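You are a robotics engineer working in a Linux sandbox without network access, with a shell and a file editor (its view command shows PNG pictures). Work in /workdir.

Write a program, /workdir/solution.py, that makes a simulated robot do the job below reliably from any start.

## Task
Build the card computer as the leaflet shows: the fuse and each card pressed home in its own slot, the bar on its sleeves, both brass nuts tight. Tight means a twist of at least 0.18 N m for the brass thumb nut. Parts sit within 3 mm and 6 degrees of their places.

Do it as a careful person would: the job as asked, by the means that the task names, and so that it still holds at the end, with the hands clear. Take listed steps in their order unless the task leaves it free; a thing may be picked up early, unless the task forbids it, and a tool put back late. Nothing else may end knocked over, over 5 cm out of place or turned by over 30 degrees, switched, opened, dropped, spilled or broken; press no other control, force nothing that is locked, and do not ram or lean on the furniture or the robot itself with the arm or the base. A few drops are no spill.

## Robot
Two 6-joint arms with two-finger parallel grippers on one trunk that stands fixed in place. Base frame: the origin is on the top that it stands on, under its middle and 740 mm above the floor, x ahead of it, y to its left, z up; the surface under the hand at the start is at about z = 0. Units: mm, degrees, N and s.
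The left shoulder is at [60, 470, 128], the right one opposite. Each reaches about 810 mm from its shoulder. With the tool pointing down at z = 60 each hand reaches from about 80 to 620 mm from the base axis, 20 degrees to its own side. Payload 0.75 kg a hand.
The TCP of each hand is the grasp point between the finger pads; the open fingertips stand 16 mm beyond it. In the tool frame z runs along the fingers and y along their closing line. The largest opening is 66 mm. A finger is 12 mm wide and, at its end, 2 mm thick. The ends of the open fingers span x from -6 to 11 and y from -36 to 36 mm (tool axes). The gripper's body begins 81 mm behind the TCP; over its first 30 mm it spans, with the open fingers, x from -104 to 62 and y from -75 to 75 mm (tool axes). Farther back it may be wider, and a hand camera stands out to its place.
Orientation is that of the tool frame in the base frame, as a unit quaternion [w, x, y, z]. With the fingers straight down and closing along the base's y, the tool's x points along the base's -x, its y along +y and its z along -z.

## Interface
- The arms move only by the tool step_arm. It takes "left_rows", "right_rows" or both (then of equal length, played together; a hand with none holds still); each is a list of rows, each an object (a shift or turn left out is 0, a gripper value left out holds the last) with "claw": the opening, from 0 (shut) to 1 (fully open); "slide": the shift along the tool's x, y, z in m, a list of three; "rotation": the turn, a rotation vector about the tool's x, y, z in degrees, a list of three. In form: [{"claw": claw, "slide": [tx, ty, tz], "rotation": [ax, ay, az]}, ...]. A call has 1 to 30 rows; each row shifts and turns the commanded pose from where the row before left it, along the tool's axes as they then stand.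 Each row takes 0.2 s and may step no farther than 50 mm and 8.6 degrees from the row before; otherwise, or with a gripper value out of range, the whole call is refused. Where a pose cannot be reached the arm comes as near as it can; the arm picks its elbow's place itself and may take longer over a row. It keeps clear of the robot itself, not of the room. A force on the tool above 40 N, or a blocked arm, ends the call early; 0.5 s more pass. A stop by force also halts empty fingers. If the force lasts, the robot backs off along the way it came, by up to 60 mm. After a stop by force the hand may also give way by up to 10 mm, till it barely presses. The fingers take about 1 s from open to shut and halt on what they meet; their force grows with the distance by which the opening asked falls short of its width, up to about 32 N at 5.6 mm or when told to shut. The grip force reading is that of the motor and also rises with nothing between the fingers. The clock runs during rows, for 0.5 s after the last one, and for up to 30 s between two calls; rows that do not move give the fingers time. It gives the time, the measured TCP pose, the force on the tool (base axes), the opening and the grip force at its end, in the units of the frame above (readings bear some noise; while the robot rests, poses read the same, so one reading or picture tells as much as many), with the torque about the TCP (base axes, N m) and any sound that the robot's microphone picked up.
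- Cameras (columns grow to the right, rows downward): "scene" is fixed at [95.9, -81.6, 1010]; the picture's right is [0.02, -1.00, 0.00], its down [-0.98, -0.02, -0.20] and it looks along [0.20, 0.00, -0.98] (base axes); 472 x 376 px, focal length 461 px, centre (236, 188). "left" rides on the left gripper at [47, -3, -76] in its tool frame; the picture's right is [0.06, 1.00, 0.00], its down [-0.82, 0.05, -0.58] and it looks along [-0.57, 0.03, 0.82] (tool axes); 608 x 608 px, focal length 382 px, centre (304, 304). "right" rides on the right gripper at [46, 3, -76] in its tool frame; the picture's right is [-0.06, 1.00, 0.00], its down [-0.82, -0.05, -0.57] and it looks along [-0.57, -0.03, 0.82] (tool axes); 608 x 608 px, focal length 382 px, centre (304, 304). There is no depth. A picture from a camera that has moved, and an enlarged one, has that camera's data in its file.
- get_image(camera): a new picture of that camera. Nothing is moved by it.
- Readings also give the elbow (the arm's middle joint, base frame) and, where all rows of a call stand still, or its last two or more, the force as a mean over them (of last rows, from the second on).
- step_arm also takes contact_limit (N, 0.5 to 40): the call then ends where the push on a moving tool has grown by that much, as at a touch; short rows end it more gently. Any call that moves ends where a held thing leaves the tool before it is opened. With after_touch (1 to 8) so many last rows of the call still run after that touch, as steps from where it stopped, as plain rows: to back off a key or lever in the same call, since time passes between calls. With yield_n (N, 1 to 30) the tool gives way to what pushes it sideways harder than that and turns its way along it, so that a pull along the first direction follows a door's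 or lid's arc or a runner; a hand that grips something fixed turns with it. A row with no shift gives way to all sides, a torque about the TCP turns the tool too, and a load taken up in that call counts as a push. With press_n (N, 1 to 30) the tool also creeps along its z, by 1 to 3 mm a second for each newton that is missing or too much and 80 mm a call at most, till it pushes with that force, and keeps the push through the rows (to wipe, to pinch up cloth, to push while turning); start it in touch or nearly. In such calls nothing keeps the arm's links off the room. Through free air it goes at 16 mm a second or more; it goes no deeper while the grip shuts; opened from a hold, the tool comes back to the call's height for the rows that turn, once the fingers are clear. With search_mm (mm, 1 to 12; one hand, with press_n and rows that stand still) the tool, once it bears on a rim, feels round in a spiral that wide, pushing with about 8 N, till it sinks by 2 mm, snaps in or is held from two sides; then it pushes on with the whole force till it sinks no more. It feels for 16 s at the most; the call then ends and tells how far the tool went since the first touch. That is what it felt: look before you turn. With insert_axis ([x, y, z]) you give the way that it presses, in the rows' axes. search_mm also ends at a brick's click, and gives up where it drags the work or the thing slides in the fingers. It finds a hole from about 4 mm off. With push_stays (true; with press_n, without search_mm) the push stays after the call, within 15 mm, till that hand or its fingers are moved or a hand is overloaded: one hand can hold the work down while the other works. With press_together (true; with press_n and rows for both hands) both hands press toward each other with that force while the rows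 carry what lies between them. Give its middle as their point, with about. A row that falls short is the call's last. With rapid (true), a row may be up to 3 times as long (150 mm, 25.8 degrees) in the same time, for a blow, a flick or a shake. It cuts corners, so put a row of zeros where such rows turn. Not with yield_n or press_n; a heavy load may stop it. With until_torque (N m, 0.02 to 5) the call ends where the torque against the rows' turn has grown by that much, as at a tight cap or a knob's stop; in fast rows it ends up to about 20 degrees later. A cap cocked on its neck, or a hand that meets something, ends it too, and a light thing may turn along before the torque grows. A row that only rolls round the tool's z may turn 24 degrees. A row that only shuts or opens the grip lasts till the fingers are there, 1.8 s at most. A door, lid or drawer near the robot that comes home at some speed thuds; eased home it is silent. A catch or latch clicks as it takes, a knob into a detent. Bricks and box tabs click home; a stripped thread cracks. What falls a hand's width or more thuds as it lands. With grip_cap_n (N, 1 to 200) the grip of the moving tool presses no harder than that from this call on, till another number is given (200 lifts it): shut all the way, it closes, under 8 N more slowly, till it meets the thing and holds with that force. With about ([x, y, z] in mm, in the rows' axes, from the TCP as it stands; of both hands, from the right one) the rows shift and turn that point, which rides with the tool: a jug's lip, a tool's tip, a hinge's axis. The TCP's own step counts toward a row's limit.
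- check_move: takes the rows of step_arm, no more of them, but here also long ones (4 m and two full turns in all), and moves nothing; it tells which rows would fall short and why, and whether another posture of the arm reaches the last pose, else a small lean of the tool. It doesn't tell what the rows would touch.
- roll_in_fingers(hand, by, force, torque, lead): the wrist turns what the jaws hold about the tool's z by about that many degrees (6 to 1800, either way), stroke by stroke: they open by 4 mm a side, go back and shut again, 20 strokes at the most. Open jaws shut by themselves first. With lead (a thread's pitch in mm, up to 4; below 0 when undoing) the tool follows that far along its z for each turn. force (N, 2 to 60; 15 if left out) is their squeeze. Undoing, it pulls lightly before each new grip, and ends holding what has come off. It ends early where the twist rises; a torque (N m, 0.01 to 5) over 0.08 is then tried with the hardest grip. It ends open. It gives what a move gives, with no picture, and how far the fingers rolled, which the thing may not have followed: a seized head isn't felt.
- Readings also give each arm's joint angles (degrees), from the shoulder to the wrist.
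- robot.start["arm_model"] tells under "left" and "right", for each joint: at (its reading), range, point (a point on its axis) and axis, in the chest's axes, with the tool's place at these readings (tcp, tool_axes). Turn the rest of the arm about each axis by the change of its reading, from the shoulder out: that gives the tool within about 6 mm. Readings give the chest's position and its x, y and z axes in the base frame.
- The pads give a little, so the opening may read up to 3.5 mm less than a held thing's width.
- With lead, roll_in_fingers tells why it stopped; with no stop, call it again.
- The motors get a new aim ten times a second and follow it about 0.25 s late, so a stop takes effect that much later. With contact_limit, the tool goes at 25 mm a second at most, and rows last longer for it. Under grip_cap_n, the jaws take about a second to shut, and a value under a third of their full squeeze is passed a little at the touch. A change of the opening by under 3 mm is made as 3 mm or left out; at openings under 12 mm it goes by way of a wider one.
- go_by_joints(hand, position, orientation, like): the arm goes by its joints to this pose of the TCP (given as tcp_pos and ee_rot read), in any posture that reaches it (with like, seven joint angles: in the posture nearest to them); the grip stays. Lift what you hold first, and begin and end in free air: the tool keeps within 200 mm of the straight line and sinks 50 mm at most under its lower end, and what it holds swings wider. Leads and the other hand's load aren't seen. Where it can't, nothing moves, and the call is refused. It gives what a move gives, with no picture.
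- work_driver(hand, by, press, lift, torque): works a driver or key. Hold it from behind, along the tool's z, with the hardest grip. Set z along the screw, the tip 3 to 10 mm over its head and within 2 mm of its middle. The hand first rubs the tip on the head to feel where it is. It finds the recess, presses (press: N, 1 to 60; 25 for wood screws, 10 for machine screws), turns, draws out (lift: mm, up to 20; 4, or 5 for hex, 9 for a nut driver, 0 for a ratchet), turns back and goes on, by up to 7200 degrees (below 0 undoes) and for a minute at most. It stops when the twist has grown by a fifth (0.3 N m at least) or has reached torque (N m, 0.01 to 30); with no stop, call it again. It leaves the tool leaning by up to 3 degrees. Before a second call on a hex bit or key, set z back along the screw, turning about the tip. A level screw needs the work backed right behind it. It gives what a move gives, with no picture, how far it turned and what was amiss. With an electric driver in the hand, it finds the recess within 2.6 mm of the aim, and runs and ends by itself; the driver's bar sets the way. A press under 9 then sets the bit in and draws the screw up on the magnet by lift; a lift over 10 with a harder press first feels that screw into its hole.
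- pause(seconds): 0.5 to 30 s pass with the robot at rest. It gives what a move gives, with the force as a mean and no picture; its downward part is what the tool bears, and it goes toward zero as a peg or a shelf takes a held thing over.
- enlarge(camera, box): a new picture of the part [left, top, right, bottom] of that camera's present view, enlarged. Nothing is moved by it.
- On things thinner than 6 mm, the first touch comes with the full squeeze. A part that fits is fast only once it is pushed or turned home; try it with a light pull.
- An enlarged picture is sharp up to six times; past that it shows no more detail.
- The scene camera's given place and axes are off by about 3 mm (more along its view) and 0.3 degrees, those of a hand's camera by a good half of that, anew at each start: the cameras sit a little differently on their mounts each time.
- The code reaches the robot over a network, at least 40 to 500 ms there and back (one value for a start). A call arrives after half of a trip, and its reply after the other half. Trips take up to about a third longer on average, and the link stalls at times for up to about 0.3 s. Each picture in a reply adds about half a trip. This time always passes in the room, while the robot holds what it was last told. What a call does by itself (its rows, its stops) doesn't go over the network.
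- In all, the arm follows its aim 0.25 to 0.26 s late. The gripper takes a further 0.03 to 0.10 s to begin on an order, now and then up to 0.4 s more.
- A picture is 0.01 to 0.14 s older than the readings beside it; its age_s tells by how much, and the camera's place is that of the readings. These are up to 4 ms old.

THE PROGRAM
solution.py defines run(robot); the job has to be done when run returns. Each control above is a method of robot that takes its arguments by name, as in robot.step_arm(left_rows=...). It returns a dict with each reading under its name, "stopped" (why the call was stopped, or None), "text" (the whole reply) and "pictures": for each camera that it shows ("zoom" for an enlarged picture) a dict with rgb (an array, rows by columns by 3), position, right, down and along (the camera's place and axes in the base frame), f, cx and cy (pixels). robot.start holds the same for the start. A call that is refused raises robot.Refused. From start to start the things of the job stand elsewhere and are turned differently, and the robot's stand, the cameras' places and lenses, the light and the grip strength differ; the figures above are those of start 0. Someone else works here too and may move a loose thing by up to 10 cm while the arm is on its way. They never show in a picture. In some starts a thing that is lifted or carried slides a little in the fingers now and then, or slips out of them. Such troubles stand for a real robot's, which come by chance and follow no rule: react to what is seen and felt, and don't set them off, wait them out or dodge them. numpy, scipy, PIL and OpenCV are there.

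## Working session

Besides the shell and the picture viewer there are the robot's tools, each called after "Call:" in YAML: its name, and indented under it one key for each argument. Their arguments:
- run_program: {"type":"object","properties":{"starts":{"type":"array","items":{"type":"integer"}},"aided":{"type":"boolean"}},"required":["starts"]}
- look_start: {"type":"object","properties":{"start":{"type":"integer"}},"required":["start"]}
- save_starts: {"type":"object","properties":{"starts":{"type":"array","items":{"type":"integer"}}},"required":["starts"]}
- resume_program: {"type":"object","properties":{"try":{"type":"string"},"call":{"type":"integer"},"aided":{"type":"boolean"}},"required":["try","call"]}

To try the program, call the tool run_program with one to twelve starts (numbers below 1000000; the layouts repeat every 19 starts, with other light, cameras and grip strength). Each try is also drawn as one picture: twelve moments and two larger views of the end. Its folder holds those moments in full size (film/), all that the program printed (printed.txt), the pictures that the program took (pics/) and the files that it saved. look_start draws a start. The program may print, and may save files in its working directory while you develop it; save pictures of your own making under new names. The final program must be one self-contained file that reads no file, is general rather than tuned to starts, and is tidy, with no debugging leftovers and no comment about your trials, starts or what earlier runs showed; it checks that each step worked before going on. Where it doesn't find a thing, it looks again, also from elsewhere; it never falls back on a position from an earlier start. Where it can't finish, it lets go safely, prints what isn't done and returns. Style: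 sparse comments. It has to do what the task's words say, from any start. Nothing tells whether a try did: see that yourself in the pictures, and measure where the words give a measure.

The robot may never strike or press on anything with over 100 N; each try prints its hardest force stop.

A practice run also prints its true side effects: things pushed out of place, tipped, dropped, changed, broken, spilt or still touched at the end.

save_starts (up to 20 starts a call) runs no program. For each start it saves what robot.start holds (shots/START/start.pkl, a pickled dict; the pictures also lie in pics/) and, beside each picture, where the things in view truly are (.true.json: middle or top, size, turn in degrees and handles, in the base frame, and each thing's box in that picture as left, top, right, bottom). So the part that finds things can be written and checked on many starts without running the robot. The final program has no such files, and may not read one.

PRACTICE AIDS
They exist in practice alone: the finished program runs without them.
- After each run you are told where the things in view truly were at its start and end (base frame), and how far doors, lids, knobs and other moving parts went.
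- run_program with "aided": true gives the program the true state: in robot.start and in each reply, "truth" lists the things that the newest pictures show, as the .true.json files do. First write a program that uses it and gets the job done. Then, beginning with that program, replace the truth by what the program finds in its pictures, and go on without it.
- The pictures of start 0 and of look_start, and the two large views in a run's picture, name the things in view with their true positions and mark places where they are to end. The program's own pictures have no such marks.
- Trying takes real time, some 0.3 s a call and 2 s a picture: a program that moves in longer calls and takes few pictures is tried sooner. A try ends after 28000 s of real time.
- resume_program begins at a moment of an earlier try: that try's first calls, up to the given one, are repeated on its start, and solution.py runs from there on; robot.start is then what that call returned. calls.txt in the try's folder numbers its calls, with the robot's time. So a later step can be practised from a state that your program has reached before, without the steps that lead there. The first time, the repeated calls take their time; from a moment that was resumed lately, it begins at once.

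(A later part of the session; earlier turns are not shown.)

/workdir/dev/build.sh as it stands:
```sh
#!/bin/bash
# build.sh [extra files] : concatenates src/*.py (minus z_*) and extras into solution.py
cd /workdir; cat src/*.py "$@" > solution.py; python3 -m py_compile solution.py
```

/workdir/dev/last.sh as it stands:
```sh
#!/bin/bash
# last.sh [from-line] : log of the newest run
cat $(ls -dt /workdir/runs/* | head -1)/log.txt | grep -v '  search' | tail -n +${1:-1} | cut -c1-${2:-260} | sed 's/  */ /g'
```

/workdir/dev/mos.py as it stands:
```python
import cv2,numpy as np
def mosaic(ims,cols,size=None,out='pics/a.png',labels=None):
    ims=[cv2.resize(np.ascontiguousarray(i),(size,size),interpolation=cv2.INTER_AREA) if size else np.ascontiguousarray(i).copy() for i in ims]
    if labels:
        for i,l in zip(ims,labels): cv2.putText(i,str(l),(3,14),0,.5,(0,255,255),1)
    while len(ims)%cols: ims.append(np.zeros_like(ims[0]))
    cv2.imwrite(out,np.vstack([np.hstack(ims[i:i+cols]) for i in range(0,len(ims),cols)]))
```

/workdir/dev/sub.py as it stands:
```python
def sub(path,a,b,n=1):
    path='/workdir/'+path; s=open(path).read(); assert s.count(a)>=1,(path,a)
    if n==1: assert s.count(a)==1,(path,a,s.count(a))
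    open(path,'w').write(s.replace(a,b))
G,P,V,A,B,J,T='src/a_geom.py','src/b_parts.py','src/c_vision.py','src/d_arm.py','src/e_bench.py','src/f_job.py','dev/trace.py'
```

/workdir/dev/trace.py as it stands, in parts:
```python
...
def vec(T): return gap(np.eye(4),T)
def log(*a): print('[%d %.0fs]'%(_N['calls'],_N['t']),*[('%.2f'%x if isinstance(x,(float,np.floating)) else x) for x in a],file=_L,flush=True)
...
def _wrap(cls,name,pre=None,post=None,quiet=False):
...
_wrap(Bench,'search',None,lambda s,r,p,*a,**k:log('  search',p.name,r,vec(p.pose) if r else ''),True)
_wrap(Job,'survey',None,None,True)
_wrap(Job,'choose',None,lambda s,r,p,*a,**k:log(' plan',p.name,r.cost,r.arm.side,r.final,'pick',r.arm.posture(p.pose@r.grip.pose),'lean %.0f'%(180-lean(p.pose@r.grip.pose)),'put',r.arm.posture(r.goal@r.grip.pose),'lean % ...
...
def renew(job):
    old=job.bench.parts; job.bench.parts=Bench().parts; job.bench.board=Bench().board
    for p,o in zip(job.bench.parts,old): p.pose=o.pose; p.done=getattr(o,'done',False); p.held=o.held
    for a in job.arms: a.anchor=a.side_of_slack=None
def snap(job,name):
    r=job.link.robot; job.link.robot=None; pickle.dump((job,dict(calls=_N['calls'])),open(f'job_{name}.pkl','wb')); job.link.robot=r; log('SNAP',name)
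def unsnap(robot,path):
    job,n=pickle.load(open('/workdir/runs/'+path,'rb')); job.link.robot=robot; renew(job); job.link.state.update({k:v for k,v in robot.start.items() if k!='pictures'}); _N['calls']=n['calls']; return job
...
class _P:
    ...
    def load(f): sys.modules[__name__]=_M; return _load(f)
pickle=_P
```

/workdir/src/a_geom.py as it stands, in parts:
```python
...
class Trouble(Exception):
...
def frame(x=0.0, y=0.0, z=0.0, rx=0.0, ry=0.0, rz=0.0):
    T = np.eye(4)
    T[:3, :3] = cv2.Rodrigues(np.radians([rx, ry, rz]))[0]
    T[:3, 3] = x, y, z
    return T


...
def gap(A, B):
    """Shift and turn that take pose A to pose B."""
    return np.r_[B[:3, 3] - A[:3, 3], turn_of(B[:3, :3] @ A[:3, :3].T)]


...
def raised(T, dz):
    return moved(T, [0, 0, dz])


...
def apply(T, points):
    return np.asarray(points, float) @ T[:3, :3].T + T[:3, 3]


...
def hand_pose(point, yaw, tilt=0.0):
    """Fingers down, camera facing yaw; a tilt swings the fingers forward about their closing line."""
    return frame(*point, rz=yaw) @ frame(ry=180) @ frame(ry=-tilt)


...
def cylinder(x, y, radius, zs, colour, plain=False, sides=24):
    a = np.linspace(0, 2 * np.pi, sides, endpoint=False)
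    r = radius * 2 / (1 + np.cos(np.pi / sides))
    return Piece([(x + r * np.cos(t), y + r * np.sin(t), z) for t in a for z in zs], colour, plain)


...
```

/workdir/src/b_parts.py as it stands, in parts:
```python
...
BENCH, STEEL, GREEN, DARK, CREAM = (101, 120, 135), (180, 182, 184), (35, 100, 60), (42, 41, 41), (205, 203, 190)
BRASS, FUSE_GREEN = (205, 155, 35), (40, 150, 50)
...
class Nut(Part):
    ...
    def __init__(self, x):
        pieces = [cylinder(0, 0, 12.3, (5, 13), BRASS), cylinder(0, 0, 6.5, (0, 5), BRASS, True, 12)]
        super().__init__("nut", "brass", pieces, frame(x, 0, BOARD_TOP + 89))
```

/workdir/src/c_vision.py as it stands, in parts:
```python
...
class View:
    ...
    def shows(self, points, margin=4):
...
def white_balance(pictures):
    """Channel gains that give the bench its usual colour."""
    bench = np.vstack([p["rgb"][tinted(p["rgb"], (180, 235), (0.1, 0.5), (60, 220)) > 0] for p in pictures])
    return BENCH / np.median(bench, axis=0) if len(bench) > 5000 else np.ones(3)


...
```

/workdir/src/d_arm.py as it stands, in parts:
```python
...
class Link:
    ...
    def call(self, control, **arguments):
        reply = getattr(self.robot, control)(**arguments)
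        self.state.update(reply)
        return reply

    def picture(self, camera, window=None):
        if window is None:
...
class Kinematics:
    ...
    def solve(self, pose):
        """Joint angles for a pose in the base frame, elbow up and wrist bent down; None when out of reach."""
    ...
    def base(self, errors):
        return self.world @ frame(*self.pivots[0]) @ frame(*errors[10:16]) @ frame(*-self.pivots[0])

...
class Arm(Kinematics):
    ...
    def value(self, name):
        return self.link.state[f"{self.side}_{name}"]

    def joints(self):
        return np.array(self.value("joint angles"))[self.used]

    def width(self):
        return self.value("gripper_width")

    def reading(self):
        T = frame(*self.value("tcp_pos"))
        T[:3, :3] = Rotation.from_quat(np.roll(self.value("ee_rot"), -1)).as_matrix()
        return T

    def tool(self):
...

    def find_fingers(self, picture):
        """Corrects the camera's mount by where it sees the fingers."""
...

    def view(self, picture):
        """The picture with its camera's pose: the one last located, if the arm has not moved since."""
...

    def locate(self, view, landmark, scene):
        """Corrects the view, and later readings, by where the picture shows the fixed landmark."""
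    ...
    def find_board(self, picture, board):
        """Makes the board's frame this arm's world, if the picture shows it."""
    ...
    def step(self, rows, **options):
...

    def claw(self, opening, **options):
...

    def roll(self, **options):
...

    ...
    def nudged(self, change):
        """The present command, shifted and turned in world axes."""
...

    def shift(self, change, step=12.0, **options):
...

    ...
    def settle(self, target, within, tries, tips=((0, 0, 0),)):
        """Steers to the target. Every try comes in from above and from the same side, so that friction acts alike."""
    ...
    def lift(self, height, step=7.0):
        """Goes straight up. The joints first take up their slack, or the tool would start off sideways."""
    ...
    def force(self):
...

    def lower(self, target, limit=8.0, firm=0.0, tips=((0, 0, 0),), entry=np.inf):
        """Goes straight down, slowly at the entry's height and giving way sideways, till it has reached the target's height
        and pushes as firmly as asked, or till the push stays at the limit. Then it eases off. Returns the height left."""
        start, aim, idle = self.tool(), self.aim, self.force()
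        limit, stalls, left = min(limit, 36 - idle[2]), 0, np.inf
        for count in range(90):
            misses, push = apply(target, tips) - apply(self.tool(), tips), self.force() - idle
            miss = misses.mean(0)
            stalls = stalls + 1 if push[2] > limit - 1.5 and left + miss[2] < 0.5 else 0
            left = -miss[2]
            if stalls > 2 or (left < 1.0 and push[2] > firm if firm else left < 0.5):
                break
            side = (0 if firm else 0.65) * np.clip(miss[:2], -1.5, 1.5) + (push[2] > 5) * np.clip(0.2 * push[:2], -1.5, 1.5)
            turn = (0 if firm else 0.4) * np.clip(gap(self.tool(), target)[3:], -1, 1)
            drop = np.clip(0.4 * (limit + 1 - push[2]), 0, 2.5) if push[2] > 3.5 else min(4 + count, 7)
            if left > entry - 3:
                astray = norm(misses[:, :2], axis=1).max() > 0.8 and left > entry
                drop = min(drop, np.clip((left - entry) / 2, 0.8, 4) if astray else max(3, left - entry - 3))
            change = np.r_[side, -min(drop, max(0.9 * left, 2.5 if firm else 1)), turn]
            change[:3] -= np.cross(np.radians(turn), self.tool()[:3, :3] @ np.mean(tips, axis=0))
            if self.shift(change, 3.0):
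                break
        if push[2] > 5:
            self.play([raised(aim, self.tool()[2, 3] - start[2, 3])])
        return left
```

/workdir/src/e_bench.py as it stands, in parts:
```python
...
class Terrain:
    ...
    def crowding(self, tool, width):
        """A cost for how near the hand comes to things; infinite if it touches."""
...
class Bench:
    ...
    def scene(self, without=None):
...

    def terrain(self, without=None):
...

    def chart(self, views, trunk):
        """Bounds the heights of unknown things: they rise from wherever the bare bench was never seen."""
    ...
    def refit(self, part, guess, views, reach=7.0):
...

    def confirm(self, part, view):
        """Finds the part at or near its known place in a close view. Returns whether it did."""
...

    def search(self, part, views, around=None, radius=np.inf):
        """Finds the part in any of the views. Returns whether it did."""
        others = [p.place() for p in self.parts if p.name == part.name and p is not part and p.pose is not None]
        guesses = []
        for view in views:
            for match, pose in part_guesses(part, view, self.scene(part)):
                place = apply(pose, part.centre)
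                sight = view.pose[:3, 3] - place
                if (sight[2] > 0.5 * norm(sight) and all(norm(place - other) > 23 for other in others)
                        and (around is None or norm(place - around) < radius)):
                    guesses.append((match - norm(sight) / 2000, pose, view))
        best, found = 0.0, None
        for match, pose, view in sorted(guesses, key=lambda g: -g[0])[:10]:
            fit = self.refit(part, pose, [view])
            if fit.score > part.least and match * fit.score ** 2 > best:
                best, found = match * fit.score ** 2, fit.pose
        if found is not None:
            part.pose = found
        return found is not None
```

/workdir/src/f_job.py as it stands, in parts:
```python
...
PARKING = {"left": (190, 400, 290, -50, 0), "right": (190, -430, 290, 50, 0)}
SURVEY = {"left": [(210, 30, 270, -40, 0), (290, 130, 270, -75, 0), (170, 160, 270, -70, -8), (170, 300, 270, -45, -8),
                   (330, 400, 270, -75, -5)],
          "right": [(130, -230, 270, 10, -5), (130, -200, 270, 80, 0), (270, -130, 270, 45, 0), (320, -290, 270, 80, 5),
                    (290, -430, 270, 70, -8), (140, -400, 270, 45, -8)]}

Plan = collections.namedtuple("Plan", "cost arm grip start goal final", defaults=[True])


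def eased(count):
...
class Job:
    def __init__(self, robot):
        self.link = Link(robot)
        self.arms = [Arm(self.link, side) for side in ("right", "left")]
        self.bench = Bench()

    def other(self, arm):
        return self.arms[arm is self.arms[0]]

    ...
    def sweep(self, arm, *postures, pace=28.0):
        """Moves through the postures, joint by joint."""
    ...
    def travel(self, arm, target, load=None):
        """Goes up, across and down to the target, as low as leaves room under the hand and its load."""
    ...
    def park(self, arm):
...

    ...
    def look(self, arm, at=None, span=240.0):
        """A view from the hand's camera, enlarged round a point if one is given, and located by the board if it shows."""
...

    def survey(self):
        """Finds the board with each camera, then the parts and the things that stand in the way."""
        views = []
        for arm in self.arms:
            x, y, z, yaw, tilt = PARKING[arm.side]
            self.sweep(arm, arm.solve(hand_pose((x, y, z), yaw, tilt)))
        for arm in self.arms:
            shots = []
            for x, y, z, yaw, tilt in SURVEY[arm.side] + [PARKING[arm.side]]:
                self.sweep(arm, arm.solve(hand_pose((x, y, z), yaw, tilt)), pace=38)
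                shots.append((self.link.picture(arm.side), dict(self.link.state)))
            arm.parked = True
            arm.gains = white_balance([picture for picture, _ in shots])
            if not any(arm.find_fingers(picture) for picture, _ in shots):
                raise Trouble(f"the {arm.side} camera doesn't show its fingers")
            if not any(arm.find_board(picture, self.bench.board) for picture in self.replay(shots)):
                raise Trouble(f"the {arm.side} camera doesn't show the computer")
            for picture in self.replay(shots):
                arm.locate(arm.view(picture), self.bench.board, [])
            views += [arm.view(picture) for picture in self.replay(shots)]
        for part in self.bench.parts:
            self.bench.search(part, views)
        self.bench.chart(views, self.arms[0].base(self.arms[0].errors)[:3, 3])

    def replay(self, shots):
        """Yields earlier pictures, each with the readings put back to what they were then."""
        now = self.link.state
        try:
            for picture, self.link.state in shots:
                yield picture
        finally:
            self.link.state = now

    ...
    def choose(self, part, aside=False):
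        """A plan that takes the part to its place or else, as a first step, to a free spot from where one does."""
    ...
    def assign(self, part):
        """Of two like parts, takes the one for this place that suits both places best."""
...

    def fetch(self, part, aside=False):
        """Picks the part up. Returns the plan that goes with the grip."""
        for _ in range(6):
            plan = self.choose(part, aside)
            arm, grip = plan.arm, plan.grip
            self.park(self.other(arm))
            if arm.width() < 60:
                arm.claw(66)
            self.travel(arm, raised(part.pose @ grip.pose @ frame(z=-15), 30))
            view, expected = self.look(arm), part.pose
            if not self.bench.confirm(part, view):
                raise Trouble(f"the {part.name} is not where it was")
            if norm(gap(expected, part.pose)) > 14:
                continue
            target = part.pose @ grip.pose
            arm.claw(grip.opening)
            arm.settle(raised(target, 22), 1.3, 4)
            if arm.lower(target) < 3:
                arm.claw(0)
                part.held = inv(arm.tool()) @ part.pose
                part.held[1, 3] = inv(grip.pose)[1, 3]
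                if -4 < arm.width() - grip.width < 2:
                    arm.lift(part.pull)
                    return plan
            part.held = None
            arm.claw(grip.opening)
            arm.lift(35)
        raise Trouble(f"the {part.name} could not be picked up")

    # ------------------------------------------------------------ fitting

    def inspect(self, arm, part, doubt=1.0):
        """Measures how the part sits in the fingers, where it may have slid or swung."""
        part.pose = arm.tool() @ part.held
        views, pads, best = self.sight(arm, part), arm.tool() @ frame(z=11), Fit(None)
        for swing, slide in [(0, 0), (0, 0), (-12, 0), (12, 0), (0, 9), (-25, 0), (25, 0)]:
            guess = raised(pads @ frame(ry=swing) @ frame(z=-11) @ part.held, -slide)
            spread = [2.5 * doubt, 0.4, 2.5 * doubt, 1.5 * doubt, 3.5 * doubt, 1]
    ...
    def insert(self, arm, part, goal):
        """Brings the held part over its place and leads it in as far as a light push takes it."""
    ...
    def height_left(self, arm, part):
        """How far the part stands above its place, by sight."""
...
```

View /workdir/pics/a.png

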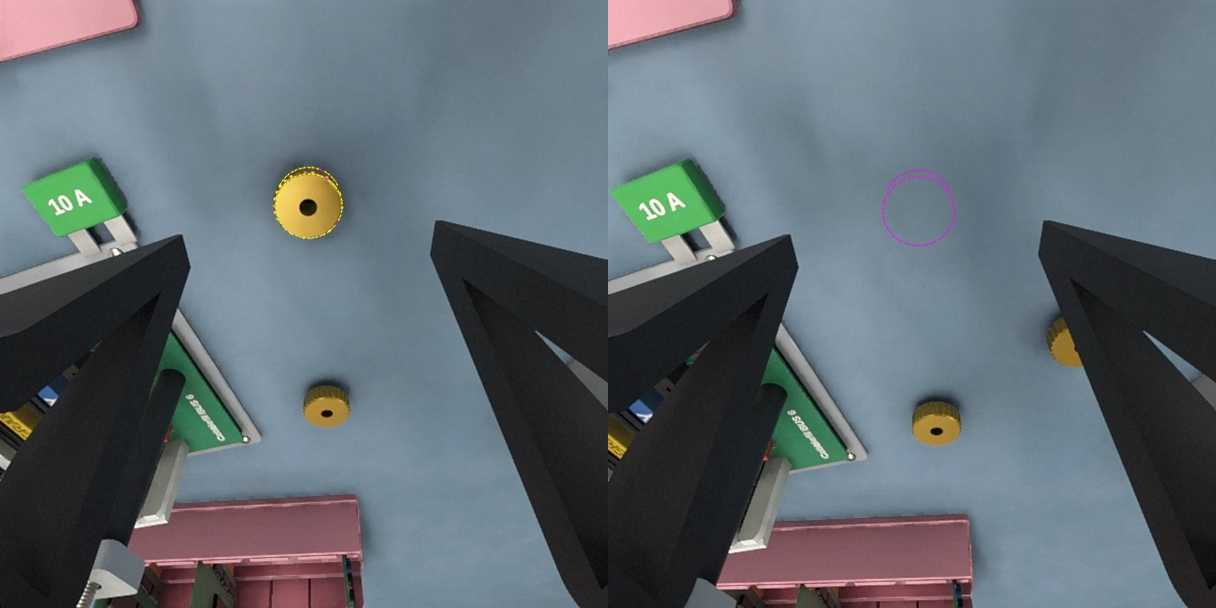

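```bash
cd /workdir/dev; python3 - <<'E'
from sub import *
sub(P,'''cylinder(0, 0, 12.3, (5, 13), BRASS), cylinder(0, 0, 6.5, (0, 5), BRASS, True, 12)]''','''cylinder(0, 0, 11.9, (5, 13), BRASS), cylinder(0, 0, 6.5, (0, 5), BRASS, True, 12),
                  cylinder(0, 0, 3.1, (12.9, 13.03), DARK, sides=10)]''')
sub(A,'''        reply = getattr(self.robot, control)(**arguments)
''','''        try:
            reply = getattr(self.robot, control)(**arguments)
        except self.robot.Refused as refusal:
            raise Trouble(f"{control} was refused: {refusal}") from None
''')
sub(A,'if stalls > 2 or (left','if stalls > (2 if firm or norm(miss[:2]) < 0.5 else 5) or (left')
s=open('/workdir/'+J).read()
a=s.index('    def survey('); b=s.index('    def replay(')
s=s[:a]+'''    def tour(self, arm, variation):
        """Pictures from above the hand's half of the bench, each with its readings."""
        shots, (dx, dy, turn) = [], VARIATIONS[variation % len(VARIATIONS)]
        poses = [(x + dx, y + dy, z, yaw + turn, tilt) for x, y, z, yaw, tilt in SURVEY[arm.side]]
        for x, y, z, yaw, tilt in poses + [PARKING[arm.side]]:
            self.sweep(arm, arm.solve(hand_pose((x, y, z), yaw, tilt)), pace=38)
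            shots.append((self.link.picture(arm.side), dict(self.link.state)))
        arm.parked = True
        return shots

    def orient(self, arm):
        """Tours till the camera has shown its fingers and the board. Returns the pictures."""
        shots = []
        for variation in range(len(VARIATIONS)):
            shots += self.tour(arm, variation)
            arm.gains = white_balance([picture for picture, _ in shots])
            if (any(arm.find_fingers(picture) for picture, _ in shots)
                    and any(arm.find_board(picture, self.bench.board) for picture in self.replay(shots))):
                return shots
        raise Trouble(f"the {arm.side} camera doesn't show the computer")

    def survey(self):
        """Finds the parts that are not yet fitted and the things that stand in the way."""
        views = []
        for arm in self.arms:
            if self.surveys:
                self.park(arm)
                arm.claw(66)
            else:
                x, y, z, yaw, tilt = PARKING[arm.side]
                self.sweep(arm, arm.solve(hand_pose((x, y, z), yaw, tilt)))
        for arm in self.arms:
            shots = self.tour(arm, self.surveys) if self.surveys else self.orient(arm)
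            for picture in self.replay(shots):
                arm.locate(arm.view(picture), self.bench.board, self.bench.scene()[1:])
            arm.anchor = None
            views += [arm.view(picture) for picture in self.replay(shots)]
        self.surveys += 1
        self.bench.find_parts(views)
        self.bench.chart(views, self.arms[0].base(self.arms[0].errors)[:3, 3])

'''+s[b:]
a=s.index('    def fetch('); b=s.index('    # ------------------------------------------------------------ fitting')
s=s[:a]+'''    def recheck(self, arm, part):
        """Looks at the part from close by. Returns how far it is from where it was taken to be."""
        expected, place = part.pose, part.place()
        if not self.bench.confirm(part, self.look(arm)) or norm(part.place() - place) > 25:
            raise Trouble(f"the {part.name} is not where it was")
        return norm(gap(expected, part.pose))

    def grasp(self, part, plan):
        """Shuts the fingers on the part. Returns whether they hold it."""
        arm, grip = plan.arm, plan.grip
        self.park(self.other(arm))
        if arm.width() < 60:
            arm.claw(66)
        self.travel(arm, raised(part.pose @ grip.pose @ frame(z=-15), 30))
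        if self.recheck(arm, part) > 16:
            return False
        arm.settle(raised(part.pose @ grip.pose, 24), 1.5, 3)
        if self.recheck(arm, part) > 3:
            arm.settle(raised(part.pose @ grip.pose, 24), 1.5, 3)
        arm.claw(grip.opening)
        if arm.lower(part.pose @ grip.pose) < 3:
            arm.claw(0)
            if -4 < arm.width() - grip.width < 2:
                part.held = inv(arm.tool()) @ part.pose
                part.held[1, 3] = inv(grip.pose)[1, 3]
                return True
        arm.claw(grip.opening)
        arm.lift(35)
        return False

    def fetch(self, part, aside=False):
        """Picks the part up. Returns the plan that goes with the grip."""
        for _ in range(4):
            plan = self.choose(part, aside)
            if self.grasp(part, plan):
                plan.arm.lift(part.pull)
                return plan
        raise Trouble(f"the {part.name} could not be picked up")

'''+s[b:]
open('/workdir/'+J,'w').write(s)
sub(J,'''

Plan = collections''','''VARIATIONS = [(0, 0, 0), (30, -25, 20), (-15, 30, -20), (45, 10, -10)]

Plan = collections''')
sub(J,'''        self.bench = Bench()
''','''        self.bench = Bench()
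        self.surveys = 0
''')
sub(B,'''    def search(self, part''','''    def find_parts(self, views):
        """Finds every part that is not yet fitted: where its colour shows, or else where it last was."""
        last = {part: part.pose for part in self.parts if not part.done}
        for part in last:
            part.pose = None
        for part, pose in last.items():
            if not self.search(part, views) and pose is not None:
                fits = [self.refit(part, pose, [view]) for view in views if view.shows(apply(pose, [part.centre])).any()]
                if fits and max(fit.score for fit in fits) > part.least:
                    part.pose = max(fits, key=lambda fit: fit.score).pose

    def search(self, part''')
sub(T,"for a in job.arms: a.anchor=a.side_of_slack=None","job.surveys=getattr(job,'surveys',1)\n    for a in job.arms: a.anchor=a.side_of_slack=None")
sub(T,"_wrap(Job,'survey',None,None,True)","_wrap(Job,'survey',lambda s:log('SURVEY'),lambda s,r:log('  found',*[p.name[:3]+str(None if p.pose is None else p.place().round().astype(int)) for p in s.bench.parts if not p.done]),True)")
E
cd ..; cat > dev/e13.py <<'E'
def run(robot):
  try:
    job=unsnap(robot,'025_start2/job_9.pkl'); P=job.bench.parts
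    for p in P[3:7]: p.done=True
    part=P[10]; job.assign(part)
    try: plan=job.fetch(part)
    except Trouble: job.survey(); job.assign(part); plan=job.fetch(part)
    snap(job,'n'); arm=plan.arm; log(plan.final)
    job.insert(arm,part,plan.goal); snap(job,'m')
    for k in range(3):
        arm.roll(by=720,lead=1.0,force=15,torque=0.3)
        part.pose=arm.tool()@part.held; job.height_left(arm,part)
  except Exception: log(traceback.format_exc()[-600:])
E
dev/build.sh dev/trace.py dev/e13.py
```

```text
(no output)
```

Call:
resume_program:
  try: "025_start2"
  call: 521

```text
start 2: the program ran to its end; ended at 1105 s after 96 calls; force stops 0; side effects: none; picture: runs/026_start2/film.png
truly, at the start (base frame, mm): holding bar middle [286.0, -262.0, 18.0], turned -98.0 degrees; spacer sleeve middle [436.0, 133.0, 46.0], turned 79.0 degrees; spacer sleeve middle [427.0, 88.0, 46.0], turned 79.0 degrees; processor card middle [289.0, 90.0, 44.0], turned -102.0 degrees; memory card middle [195.0, 110.0, 44.0], turned -102.0 degrees; program card middle [352.0, 78.0, 44.0], turned -102.0 degrees; video card middle [226.0, 103.0, 44.0], turned -102.0 degrees; sound card middle [320.0, 84.0, 44.0], turned -102.0 degrees; serial card middle [258.0, 97.0, 44.0], turned -102.0 degrees; green blade fuse middle [217.0, -183.0, 4.0], turned 0.0 degrees; brass thumb nut middle [134.0, -161.0, 7.0], turned 100.0 degrees; brass thumb nut middle [161.0, -51.0, 7.0], turned -51.0 degrees; black thumb nut middle [335.0, 371.0, 79.0], turned -90.0 degrees; burnt regulator module middle [290.0, 462.0, 29.0], turned -90.0 degrees; red scrap tray middle [405.0, 483.0, 14.0], turned -90.0 degrees; pink bar rest middle [286.0, -262.0, 7.0], turned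 -98.0 degrees
truly, at the end (base frame, mm): holding bar middle [340.0, -97.0, 94.0], turned -90.0 degrees; spacer sleeve middle [228.0, -97.0, 50.0], turned -60.0 degrees; spacer sleeve middle [452.0, -98.0, 50.0], turned 131.0 degrees; processor card middle [288.0, 89.0, 44.0], turned -102.0 degrees; memory card middle [194.0, 109.0, 44.0], turned -102.0 degrees; program card middle [351.0, 76.0, 44.0], turned -102.0 degrees; video card middle [356.0, -97.0, 52.0], turned -90.0 degrees; sound card middle [388.0, -97.0, 52.0], turned -90.0 degrees; serial card middle [420.0, -97.0, 52.0], turned -90.0 degrees; green blade fuse middle [217.0, -183.0, 4.0], turned 0.0 degrees; brass thumb nut middle [452.0, -97.0, 110.0], turned 52.0 degrees; brass thumb nut middle [161.0, -51.0, 7.0], turned -51.0 degrees; computer leaflet middle [600.0, -122.0, 133.0], turned -88.0 degrees; pink peg holder middle [423.0, 83.0, 13.0], turned -101.0 degrees; pink bar rest middle [286.0, -262.0, 7.0], turned -98.0 degrees; pink card holder middle [274.0, 92.0, 18.0], turned -102.0 degrees
```

```bash
cd /workdir; dev/last.sh 1 900
```

```text
[521 0s] FETCH nut
[521 0s] plan nut 2.10 right True pick [ 77.7 6.4 125.6 -1.5 46.9 2. ] lean 0 put [44.5 40.1 50.3 -1.7 88.4 -0.8] lean 0 
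[526 888s] locate right True [ 0.4 -1.5 -1.4 -0.2 0. -0. ]
[526 888s] confirm True moved [ 0.5 1.4 -1.4 -0. -0.3 0. ] at [-204.9 -62.7 -1.5 -0. -0.3 0. ]
[528 893s] settle True 2 [-0. 0.8 -0.9 -0. 0.1 -0. ]
[529 893s] confirm False moved [0. 0. 0. 0. 0. 0.] at [-204.9 -62.7 -1.5 -0. -0.3 0. ]
[529 893s] TROUBLE in fetch the nut is not where it was
[529 893s] SURVEY
[559 952s] found vid[15 1 81] nut[-252 12 9] nut[-179 47 8]
[559 952s] FETCH nut
[559 952s] plan nut 3.76 right True pick [ 87.2 16.9 109.4 -1.7 52.4 161.6] lean 0 put [44.5 40. 50.5 -1.7 88.3 -0.8] lean 0 
[563 972s] locate right False [ 0. 0. 0. 0. -0. 0.]
[563 972s] confirm True moved [ 0.4 -0.1 -1.1 0.4 0.1 0. ] at [-251.9 12.3 -1.5 0.5 -0. 0. ]
[565 977s] settle True 2 [-0.3 0.5 -0.9 -0.3 -0.2 0.3]
[566 977s] locate right False [-0. -0. -0. -0. 0. -0.]
[566 977s] confirm True moved [-0.1 0.5 0.9 0.3 0.1 0. ] at [-252. 12.7 -0.6 0.8 0.1 0. ]
[572 986s] lower 5 [ 0.5 -0.3 0.1 -0.1 0. 0.1] left -0.1 F 37/1 32/1 27/2 21/3 18/3
[573 987s] claw 0 23.70 30.90
[577 993s] lift 4 [ 0. 0.3 16.3 -0.8 0.3 0.1]
[577 993s] SNAP n
[577 993s] True
[577 993s] INSERT nut
[580 1005s] travel miss [ 4.8 -0.3 -8.9]
[581 1012s] travel miss [-3.1 2.4 10.7]
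[581 1012s] watch True [110.4 208. 227.1]
[584 1012s] inspect f001 0.79 143 2 held moved [-0.2 -0. 0.3 -0.4 -0.9 -0.2] at [108.5 0.5 148.4 -0. -1.9 120. ]
[588 1023s] settle True 4 [-0.1 -0. 1.5 0.4 0. 0.1]
[591 1023s] inspect f002 0.78 141 2 held moved [ 0.3 0. -0.1 -0. -0.5 -0. ] at [111.9 -0.2 119.1 -0.4 -0.2 119.9]
[613 1052s] lower 22 [ 0.3 0.8 -5. -0.3 0.4 0.1] left 4.7 F 134/2 132/-0 130/1 127/3 127/0 124/1 122/7 123/-4 122/10 122/4 122/12 122/11 122/-0 122/3 121/7 121/8 121/17 121/16 121/11 121/6 121/9 121/-10
[613 1052s] SNAP m
[614 1104s] STOP the grip shut on nothing
[614 1104s] TEXT fingers rolled: 179.0
[614 1104s] roll {'by': 720, 'lead': 1.0, 'force': 15, 'torque': 0.3} [111.8 -33.9 111. ] 0.00 | the grip shut on nothing | ['fingers rolled: 179.0', 'strokes: 4', 'stopped: the grip shut on nothing']
[617 1104s] fit f003 0.29 68 2 at [112.2 -34.3 90.2 -2.6 -0.9 -48.1]
[617 1104s] fit f004 0.34 44 1 at [112.5 -34.2 90.7 -2.6 -0.9 -48.1]
[617 1104s] fit f005 0.33 15 1 at [112. -33.9 99.3 -2.6 -1. -48.1]
[617 1104s] Traceback (most recent call last):
 File "solution.py", line 1533, in run
 part.pose=arm.tool()@part.held; job.height_left(arm,part)
 ~~~~~~~~~~~~~~~^^^^^^^^^^
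 File "solution.py", line 1375, in height_left
 raise Trouble(f"the {part.name} doesn't show in its place")
<run_path>.Trouble: the nut doesn't show in its place
```

```bash
cd /workdir; tail -6 runs/026_start2/calls.txt; tail -24 runs/026_start2/joints.txt | cut -d' ' -f1,16-24 | tr '\n' ';'; cd dev; python3 - <<'E'
from lib import *
job,n=pickle.load(open('/workdir/runs/026_start2/job_m.pkl','rb')); a=job.arms[0]; print(a.limits, a.joints(), a.solve(a.aim), a.axes[5], apply(inv(a.rest),a.pivots[5]), a.rest[:3,2])
t=job.bench.terrain(job.bench.parts[10])
print([t.crowding(a.tool()@frame(rz=r,z=5),32) for r in range(-180,180,15)])
E
```

```text
612 1050.5 s step_arm
613 1051.7 s step_arm
614 1103.7 s roll_in_fingers
615 1104.0 s get_image
616 1104.4 s enlarge
617 1104.8 s get_image
587 8.0 7.9 1.4 -0.05 0.18 -0.01 112.025 0.091 133.374;588 10.2 10.3 2.2 -0.07 0.16 -0.02 112.106 0.371 136.981;592 9.2 9.9 1.7 -0.15 0.07 -0.02 113.213 0.048 133.984;593 4.8 4.5 -0.5 0.02 -0.06 0.0 112.827 0.05 131.502;594 7.1 7.5 0.6 -0.14 0.08 -0.01 112.549 -0.153 129.914;595 9.6 8.7 2.6 -0.12 0.09 0.0 112.043 -0.244 126.928;596 4.7 4.5 0.5 -0.15 0.07 0.02 112.231 -0.042 127.014;597 7.6 7.5 1.4 -0.14 0.1 0.0 112.541 0.454 123.709;598 7.1 8.0 6.7 -0.14 0.16 0.03 112.343 0.359 122.401;599 -2.4 -2.0 -3.7 0.26 -0.06 0.0 112.247 0.359 122.505;600 5.5 5.6 10.3 -0.07 0.28 0.04 112.286 0.351 122.405;601 3.3 2.6 3.7 0.15 0.07 0.01 112.248 0.359 122.397;602 6.5 5.2 11.9 -0.11 0.21 0.05 112.235 0.362 122.274;603 8.6 7.0 11.4 -0.02 0.19 0.03 112.255 0.359 122.274;604 -3.0 -2.1 -0.5 0.21 -0.2 0.02 112.158 0.358 122.378;605 -3.1 -3.2 3.3 0.06 -0.19 0.02 112.154 0.359 122.278;606 -4.6 -5.2 6.9 0.08 -0.09 -0.02 112.064 -0.341 121.293;607 -6.0 -6.4 8.4 0.12 -0.07 0.03 112.031 -0.338 121.209;608 6.7 7.3 17.2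 -0.12 0.2 0.02 112.077 -0.245 121.201;609 6.8 7.3 15.8 -0.13 0.11 0.03 112.043 -0.237 121.194;610 4.7 4.0 11.4 0.03 0.04 0.03 112.042 -0.237 121.193;611 1.1 -0.3 6.3 0.19 -0.21 0.01 111.942 -0.337 121.196;612 3.8 1.7 9.2 0.19 -0.13 0.0 111.936 -0.334 121.097;613 1.9 3.6 -10.0 0.03 0.07 -0.01 111.962 -0.442 121.404;[[-175.  175.]
 [-104.   70.]
 [   2.  178.]
 [-175.  175.]
 [-105.  126.]
 [-175.  175.]] [44.7 40.9 48.1 -2.3 90.7 -0.3] [44.5  39.33 47.45 -2.51 90.74 -0.42] [-0.01 -0.01 -1.  ] [ -0.05   0.04 -95.01] [-0.01 -0.01 -1.  ]
[0.0, 0.0, 0.0, 0.0, 0.0, 0.0, 0.0, 0.0, 0.0, 0.0, 0.0, 0.0, 0.0, 0.0, 0.0, 0.0, 0.0, 0.0, 0.0, 0.0, 0.0, 0.0, 0.0, 0.0]
```

```bash
cd /workdir; python3 - <<'E'
import numpy as np
for run in ('019_start2','026_start2'):
    J=np.loadtxt(f'runs/{run}/joints.txt'); J=J[J[:,1]==0]
    d=J[:,8]-J[:,14]; print(np.polyfit(d,J[:,20],1),np.corrcoef(d,J[:,20])[0,1],d.std(),J[:,20].std())
E
cat > dev/e14.py <<'E'
def roll(arm,by,lead=0,rate=12,**o):
    n=int(abs(by)/rate)+1; before=arm.joints()[5]
    r=arm.step([{"rotation":[0,0,by/n],"slide":[0,0,lead*by/n/360000]}]*n+[{}],**o)
    got=by if not r['stopped'] else arm.joints()[5]-before
    arm.aim=arm.aim@frame(z=lead*got/360,rz=got)
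    log('roll',by,'q6',arm.joints()[5],'aim',arm.solve(arm.aim)[5],vec(arm.tool())[:3],'F',arm.force(),'Tz %.2f'%arm.value('wrist_torque')[2],arm.width(),r['stopped'])
    return r['stopped']
def run(robot):
  try:
    job=unsnap(robot,'026_start2/job_m.pkl'); P=job.bench.parts; part=P[10]; arm=job.arms[0]
    arm.shift([0,0,-2])
    for k in range(12):
        st=roll(arm,150-arm.joints()[5],1.0,until_torque=0.1)
        if st: break
        arm.claw(34); roll(arm,-300,0,22); arm.claw(0)
        if k%2==0:
            part.pose=raised(part.goal,3); job.height_left(arm,part)
    for k in range(14): roll(arm,1.5 if k<10 else 5)
    arm.claw(34); part.pose=part.goal; job.height_left(arm,part)
  except Exception: log(traceback.format_exc()[-600:])
E
dev/build.sh dev/trace.py dev/e14.py
```

```text
[-0.13255638 -0.00984221] -0.5305676822370019 0.3664928294810248 0.09156412206506051
[0.02016198 0.01097811] 0.3239458237955954 0.3962228375324275 0.02466041554140068
```

Call:
resume_program:
  try: "026_start2"
  call: 613

```text
start 2: the program ran to its end; ended at 1128 s after 42 calls; force stops 0; side effects: none; picture: runs/027_start2/film.png
truly, at the start (base frame, mm): holding bar middle [286.0, -262.0, 18.0], turned -98.0 degrees; spacer sleeve middle [436.0, 133.0, 46.0], turned 79.0 degrees; spacer sleeve middle [427.0, 88.0, 46.0], turned 79.0 degrees; processor card middle [289.0, 90.0, 44.0], turned -102.0 degrees; memory card middle [195.0, 110.0, 44.0], turned -102.0 degrees; program card middle [352.0, 78.0, 44.0], turned -102.0 degrees; video card middle [226.0, 103.0, 44.0], turned -102.0 degrees; sound card middle [320.0, 84.0, 44.0], turned -102.0 degrees; serial card middle [258.0, 97.0, 44.0], turned -102.0 degrees; green blade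 fuse middle [217.0, -183.0, 4.0], turned 0.0 degrees; brass thumb nut middle [134.0, -161.0, 7.0], turned 100.0 degrees; brass thumb nut middle [161.0, -51.0, 7.0], turned -51.0 degrees; black thumb nut middle [335.0, 371.0, 79.0], turned -90.0 degrees; burnt regulator module middle [290.0, 462.0, 29.0], turned -90.0 degrees; red scrap tray middle [405.0, 483.0, 14.0], turned -90.0 degrees; pink bar rest middle [286.0, -262.0, 7.0], turned -98.0 degrees
truly, at the end (base frame, mm): holding bar middle [340.0, -97.0, 94.0], turned -90.0 degrees; spacer sleeve middle [228.0, -97.0, 50.0], turned -60.0 degrees; spacer sleeve middle [452.0, -98.0, 50.0], turned 130.0 degrees; processor card middle [288.0, 89.0, 44.0], turned -102.0 degrees; memory card middle [194.0, 109.0, 44.0], turned -102.0 degrees; program card middle [351.0, 76.0, 44.0], turned -102.0 degrees; video card middle [356.0, -97.0, 52.0], turned -90.0 degrees; sound card middle [388.0, -97.0, 52.0], turned -90.0 degrees; serial card middle [420.0, -97.0, 52.0], turned -90.0 degrees; green blade fuse middle [217.0, -183.0, 4.0], turned 0.0 degrees; brass thumb nut middle [452.0, -97.0, 107.0], turned 24.0 degrees; brass thumb nut middle [161.0, -51.0, 7.0], turned -51.0 degrees; computer leaflet middle [600.0, -122.0, 133.0], turned -88.0 degrees; pink peg holder middle [423.0, 83.0, 13.0], turned -101.0 degrees; pink bar rest middle [286.0, -262.0, 7.0], turned -98.0 degrees; pink card holder middle [274.0, 92.0, 18.0], turned -102.0 degrees
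```

```bash
cd /workdir; dev/last.sh 1 300
```

```text
[615 1057s] roll 150.30 q6 149.80 aim 149.90 [111.9 0.8 121.2] F [ 6.7 7.5 -4.4] Tz 0.05 22.30 None
[617 1062s] roll -300 q6 -149.50 aim -150.09 [112.9 0. 124.2] F [8.4 8.5 1.3] Tz 0.02 34.30 None
[618 1063s] claw 0 23.90 31.30
[621 1063s] fit f001 0.66 110 2 at [112.1 0.1 103.8 -0.1 0.1 -0. ]
[622 1071s] roll 299.80 q6 149.50 aim 149.70 [112.2 1.5 123.8] F [-1.8 -1.9 -7.3] Tz 0.05 23.50 None
[624 1076s] roll -300 q6 -150.00 aim -150.29 [112.4 -0.5 126. ] F [-3.2 -3.9 -2.4] Tz 0.01 34.50 None
[625 1077s] claw 0 23.90 31.00
[626 1083s] roll 300.00 q6 149.50 aim 149.70 [112.1 0.3 125.8] F [-0.4 -0. -0.2] Tz 0.05 23.70 None
[628 1088s] roll -300 q6 -150.00 aim -150.28 [112.2 -1. 126.9] F [2.2 2.5 0. ] Tz 0.03 33.80 None
[629 1090s] claw 0 22.30 30.80
[632 1090s] fit f002 0.72 102 2 at [112.1 0.1 102.5 -0.1 0.1 -0. ]
[633 1098s] roll 300.00 q6 149.40 aim 149.71 [112. 0.4 126.8] F [ 2.2 3. -0.8] Tz 0.04 22.30 None
[635 1103s] roll -300 q6 -149.80 aim -150.28 [113. -0.7 129. ] F [2.5 2.6 0.6] Tz -0.02 34.30 None
[636 1105s] claw 0 23.70 30.60
[637 1109s] STOP stopped in row 18 (right hand): the held thing left the tool; the commanded pose is now the measured one
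[637 1109s] roll 299.90 q6 62.00 aim 61.60 [112.8 -0.5 130.9] F [1.4 2.1 0.5] Tz -0.07 0.00 stopped in row 18 (right hand): the held thing left the tool; the commanded pose is now the measured one
[638 1110s] roll 1.50 q6 62.90 aim 63.10 [112.3 -0.1 130.9] F [0.5 1. 1. ] Tz 0.00 0.00 None
[639 1112s] roll 1.50 q6 64.40 aim 64.60 [112.5 -0.7 130.8] F [-3.5 -2.8 -1.8] Tz 0.02 0.00 None
[640 1113s] roll 1.50 q6 65.70 aim 66.10 [112.1 -0.2 130.8] F [1.2 0.6 0.6] Tz 0.01 0.00 None
[641 1114s] roll 1.50 q6 67.60 aim 67.60 [112.5 -0.6 130.7] F [-0.4 -0.2 -0.3] Tz 0.05 0.00 None
[642 1115s] roll 1.50 q6 68.80 aim 69.10 [112. -0.2 130.7] F [0.6 0.4 1.1] Tz 0.02 0.00 None
[643 1116s] roll 1.50 q6 70.30 aim 70.60 [112.1 -0.7 130.8] F [-2.8 -2.1 -2. ] Tz 0.00 0.00 None
[644 1118s] roll 1.50 q6 72.20 aim 72.10 [112.4 -0.3 130.9] F [-2.6 -2.4 -1.8] Tz 0.01 0.00 None
[645 1119s] roll 1.50 q6 73.60 aim 73.60 [112.4 -0.7 131.1] F [-2.3 -2.6 -0.9] Tz 0.01 0.00 None
[646 1120s] roll 1.50 q6 74.80 aim 75.10 [112. -0.3 131.1] F [0.7 0.5 1. ] Tz -0.03 0.00 None
[647 1121s] roll 1.50 q6 76.40 aim 76.60 [112.4 -0.7 131.1] F [-0.8 -0.9 -0.4] Tz 0.02 0.00 None
[648 1122s] roll 5 q6 81.40 aim 81.60 [112.4 -0.3 130. ] F [-2.6 -4.5 -0.4] Tz 0.02 0.00 None
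[649 1123s] roll 5 q6 86.20 aim 86.60 [112.4 -0.3 129.8] F [5.9 6.2 7.7] Tz 0.02 0.00 None
[650 1124s] roll 5 q6 91.40 aim 91.60 [112.3 -0.5 129.9] F [-0.9 -0.8 -0.1] Tz 0.05 0.00 None
[651 1126s] roll 5 q6 96.40 aim 96.60 [112.9 0.1 131.7] F [2.8 1.7 1. ] Tz 0.01 0.00 None
[655 1127s] fit f003 0.91 154 2 at [111.9 0.4 101.5 -0. -0.2 -0. ]
```

```bash
cd /workdir; grep -h STOP runs/*/log.txt | sed 's/.*STOP//; s/[0-9.]\+/N/g' | sort | uniq -c
cat > dev/e14.py <<'E'
def roll(arm,by,shift=(0,0,0),rate=12,**o):
    n=int(abs(by)/rate)+1; before=arm.joints()[5]; d=arm.aim[:3,:3].T@(arm.nudged(shift)[:3,3]-arm.aim[:3,3])
    r=arm.step([{"rotation":[0,0,by/n]}]*n+([{"slide":(d/1000@frame(rz=by)[:3,:3]).tolist()}] if norm(d) else [])+[{}],**o)
    got=by if not r['stopped'] else arm.joints()[5]-before
    arm.aim=arm.aim@frame(*d,rz=got)
    log('roll',by,'q6',arm.joints()[5],'aim',arm.solve(arm.aim)[5],vec(arm.tool())[:3],'F',arm.force(),'Tz %.2f'%arm.value('wrist_torque')[2],arm.width(),r['stopped'])
    return r['stopped']
def run(robot):
  try:
    job=unsnap(robot,'026_start2/job_m.pkl'); P=job.bench.parts; part=P[10]; arm=job.arms[0]
    arm.shift([0,0,-2]); point=part.goal[:3,3]+[0,0,20.5]
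    for k in range(14):
        st=roll(arm,150-arm.joints()[5],until_torque=0.1)
        if st: break
        arm.claw(34); roll(arm,-300,0.7*(point-arm.tool()[:3,3]),22)
        for _ in range(4):
            miss=point-arm.tool()[:3,3]
            if norm(miss[:2])<1.2 and abs(miss[2])<1.5: break
            arm.shift(0.7*miss); log('   shift',arm.tool()[:3,3])
        arm.claw(0)
        if k%2==0:
            part.pose=raised(part.goal,3); job.height_left(arm,part)
    snap(job,'s')
    for k in range(14): roll(arm,1.5 if k<10 else 5)
    arm.claw(34); part.pose=part.goal; job.height_left(arm,part)
  except Exception: log(traceback.format_exc()[-600:])
E
dev/build.sh dev/trace.py dev/e14.py
```

```text
      7  stopped in row N (right hand): the force on the tool changed by as much as was asked; the commanded pose now lies on the row's lin
      1  stopped in row N (right hand): the held thing left the tool; the commanded pose is now the measured one
      1  the grip shut on nothing
```

Call:
resume_program:
  try: "026_start2"
  call: 613

```text
start 2: the program ran to its end; ended at 1092 s after 31 calls; force stops 0; side effects: none; picture: runs/028_start2/film.png
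truly, at the start (base frame, mm): holding bar middle [286.0, -262.0, 18.0], turned -98.0 degrees; spacer sleeve middle [436.0, 133.0, 46.0], turned 79.0 degrees; spacer sleeve middle [427.0, 88.0, 46.0], turned 79.0 degrees; processor card middle [289.0, 90.0, 44.0], turned -102.0 degrees; memory card middle [195.0, 110.0, 44.0], turned -102.0 degrees; program card middle [352.0, 78.0, 44.0], turned -102.0 degrees; video card middle [226.0, 103.0, 44.0], turned -102.0 degrees; sound card middle [320.0, 84.0, 44.0], turned -102.0 degrees; serial card middle [258.0, 97.0, 44.0], turned -102.0 degrees; green blade fuse middle [217.0, -183.0, 4.0], turned 0.0 degrees; brass thumb nut middle [134.0, -161.0, 7.0], turned 100.0 degrees; brass thumb nut middle [161.0, -51.0, 7.0], turned -51.0 degrees; black thumb nut middle [335.0, 371.0, 79.0], turned -90.0 degrees; burnt regulator module middle [290.0, 462.0, 29.0], turned -90.0 degrees; red scrap tray middle [405.0, 483.0, 14.0], turned -90.0 degrees; pink bar rest middle [286.0, -262.0, 7.0], turned -98.0 degrees
truly, at the end (base frame, mm): holding bar middle [340.0, -97.0, 94.0], turned -90.0 degrees; spacer sleeve middle [228.0, -97.0, 50.0], turned -60.0 degrees; spacer sleeve middle [452.0, -98.0, 50.0], turned 130.0 degrees; processor card middle [288.0, 89.0, 44.0], turned -102.0 degrees; memory card middle [194.0, 109.0, 44.0], turned -102.0 degrees; program card middle [351.0, 76.0, 44.0], turned -102.0 degrees; video card middle [356.0, -97.0, 52.0], turned -90.0 degrees; sound card middle [388.0, -97.0, 52.0], turned -90.0 degrees; serial card middle [420.0, -97.0, 52.0], turned -90.0 degrees; green blade fuse middle [217.0, -183.0, 4.0], turned 0.0 degrees; brass thumb nut middle [452.0, -98.0, 110.0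], turned -124.0 degrees; brass thumb nut middle [161.0, -51.0, 7.0], turned -51.0 degrees; computer leaflet middle [600.0, -122.0, 133.0], turned -88.0 degrees; pink peg holder middle [423.0, 83.0, 13.0], turned -101.0 degrees; pink bar rest middle [286.0, -262.0, 7.0], turned -98.0 degrees; pink card holder middle [274.0, 92.0, 18.0], turned -102.0 degrees
```

```bash
cd /workdir; dev/last.sh 1 300 | sed 's/^\[\([0-9]*\) [0-9]*s\]/\1/; s/None//'
```

```text
615 roll 150.30 q6 149.80 aim 149.90 [111.8 0.8 121.2] F [ 0.1 1. -10.9] Tz 0.06 22.30 
617 roll -300 q6 -149.50 aim -150.05 [112.4 -1. 122.7] F [ 0.6 1.1 -0.1] Tz -0.03 34.30 
618 shift [112.7 -0.7 123. ]
619 shift [113.1 0.6 121.2]
620 shift [113.1 0.8 120.8]
621 shift [112.4 -0. 116.9]
622 claw 0 23.70 31.30
625 fit f001 0.69 112 2 at [112.2 0. 104.2 -0. 0.1 -0. ]
626 STOP stopped in row 13 (right hand): the torque grew by the amount asked; the commanded pose is now the measured one
626 roll 299.50 q6 -6.80 aim -7.08 [111.9 -0.1 114.8] F [-2. -2.5 -0.5] Tz -0.10 23.70 stopped in row 13 (right hand): the torque grew by the amount asked; the commanded pose is now the measured one
626 SNAP s
627 roll 1.50 q6 -6.30 aim -5.58 [111.9 -0.1 114.8] F [-3.2 -3.9 -0.7] Tz 0.05 23.70 
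628 roll 1.50 q6 -4.80 aim -4.08 [111.9 -0.1 114.8] F [1.4 2. 0.3] Tz 0.08 23.70 
629 roll 1.50 q6 -3.60 aim -2.58 [111.9 -0.2 114.9] F [-3.8 -4.1 -0.7] Tz 0.08 23.70 
630 roll 1.50 q6 -2.10 aim -1.08 [111.9 -0.1 114.8] F [-3.6 -3.3 0.3] Tz 0.09 23.70 
631 roll 1.50 q6 -0.50 aim 0.41 [111.9 -0.1 114.8] F [-5.2 -5.5 -1. ] Tz 0.15 23.70 
632 roll 1.50 q6 1.10 aim 1.91 [111.9 -0.1 114.8] F [-4.8 -5.4 -1.1] Tz 0.07 23.70 
633 roll 1.50 q6 2.70 aim 3.41 [111.9 -0.1 114.8] F [-4.2 -3.1 0.4] Tz 0.07 23.70 
634 roll 1.50 q6 4.10 aim 4.91 [111.8 -0.1 114.8] F [-3.5 -4.2 -1.1] Tz 0.10 23.70 
635 roll 1.50 q6 5.30 aim 6.41 [111.9 -0.1 114.8] F [-2.8 -2.9 0.2] Tz 0.10 23.70 
636 roll 1.50 q6 7.00 aim 7.91 [111.9 -0.1 114.8] F [4.3 4.5 5.8] Tz 0.08 23.70 
637 roll 5 q6 11.90 aim 12.91 [111.9 -0.1 114.8] F [3.4 3.5 3.9] Tz 0.06 23.70 
638 roll 5 q6 17.20 aim 17.91 [111.8 0. 114.7] F [-4.2 -2.1 -0.2] Tz 0.05 23.70 
639 roll 5 q6 22.10 aim 22.91 [111.9 -0. 114.7] F [3. 4.7 4.9] Tz 0.05 23.70 
640 roll 5 q6 26.90 aim 27.91 [111.8 -0. 114.7] F [3.6 4.5 3.4] Tz -0.01 23.70 
644 fit f002 0.76 119 2 at [111.9 -0. 104.1 0. -0. -0. ]
```

```bash
cd /workdir; cat > dev/e15.py <<'E'
def run(robot):
  try:
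    job=unsnap(robot,'026_start2/job_m.pkl'); arm=job.arms[0]
    def show(t): log(t,arm.tool()[:3,3],arm.force(),arm.value('wrist_torque')*10,(arm.solve(arm.aim)-arm.solve(arm.reading()))*10)
    for k in range(3): arm.step([{}]); show('1')
    for k in range(3): r=arm.step([{}]*4); show('4')
    log([k for k in r if 'force' in k or 'mean' in k]); log([l for l in r['text'].split('\n') if 'mean' in l])
    for k in range(5): arm.shift([0,0,-2.5]); show('d1'); log('     ',arm.value('wrist_force')); arm.step([{}]*3); show('  3')
    for k in range(5): r=arm.shift([0,0,2.5],rest=2); show('u2')
  except Exception: log(traceback.format_exc()[-600:])
E
dev/build.sh dev/trace.py dev/e15.py
```

```text
(no output)
```

Call:
resume_program:
  try: "026_start2"
  call: 613

```text
start 2: the program ran to its end; ended at 1079 s after 21 calls; force stops 0; side effects: cc nut is still touched; picture: runs/029_start2/film.png
truly, at the start (base frame, mm): holding bar middle [286.0, -262.0, 18.0], turned -98.0 degrees; spacer sleeve middle [436.0, 133.0, 46.0], turned 79.0 degrees; spacer sleeve middle [427.0, 88.0, 46.0], turned 79.0 degrees; processor card middle [289.0, 90.0, 44.0], turned -102.0 degrees; memory card middle [195.0, 110.0, 44.0], turned -102.0 degrees; program card middle [352.0, 78.0, 44.0], turned -102.0 degrees; video card middle [226.0, 103.0, 44.0], turned -102.0 degrees; sound card middle [320.0, 84.0, 44.0], turned -102.0 degrees; serial card middle [258.0, 97.0, 44.0], turned -102.0 degrees; green blade fuse middle [217.0, -183.0, 4.0], turned 0.0 degrees; brass thumb nut middle [134.0, -161.0, 7.0], turned 100.0 degrees; brass thumb nut middle [161.0, -51.0, 7.0], turned -51.0 degrees; black thumb nut middle [335.0, 371.0, 79.0], turned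 -90.0 degrees; burnt regulator module middle [290.0, 462.0, 29.0], turned -90.0 degrees; red scrap tray middle [405.0, 483.0, 14.0], turned -90.0 degrees; pink bar rest middle [286.0, -262.0, 7.0], turned -98.0 degrees
truly, at the end (base frame, mm): holding bar middle [340.0, -97.0, 94.0], turned -90.0 degrees; spacer sleeve middle [228.0, -97.0, 50.0], turned -60.0 degrees; spacer sleeve middle [452.0, -98.0, 50.0], turned 130.0 degrees; processor card middle [288.0, 89.0, 44.0], turned -102.0 degrees; memory card middle [194.0, 109.0, 44.0], turned -102.0 degrees; program card middle [351.0, 76.0, 44.0], turned -102.0 degrees; video card middle [356.0, -97.0, 52.0], turned -90.0 degrees; sound card middle [388.0, -97.0, 52.0], turned -90.0 degrees; serial card middle [420.0, -97.0, 52.0], turned -90.0 degrees; green blade fuse middle [217.0, -183.0, 4.0], turned 0.0 degrees; brass thumb nut middle [452.0, -98.0, 111.0], turned -158.0 degrees; brass thumb nut middle [161.0, -51.0, 7.0], turned -51.0 degrees; computer leaflet middle [600.0, -122.0, 133.0], turned -88.0 degrees; pink peg holder middle [423.0, 83.0, 13.0], turned -101.0 degrees; pink bar rest middle [286.0, -262.0, 7.0], turned -98.0 degrees; pink card holder middle [274.0, 92.0, 18.0], turned -102.0 degrees
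```

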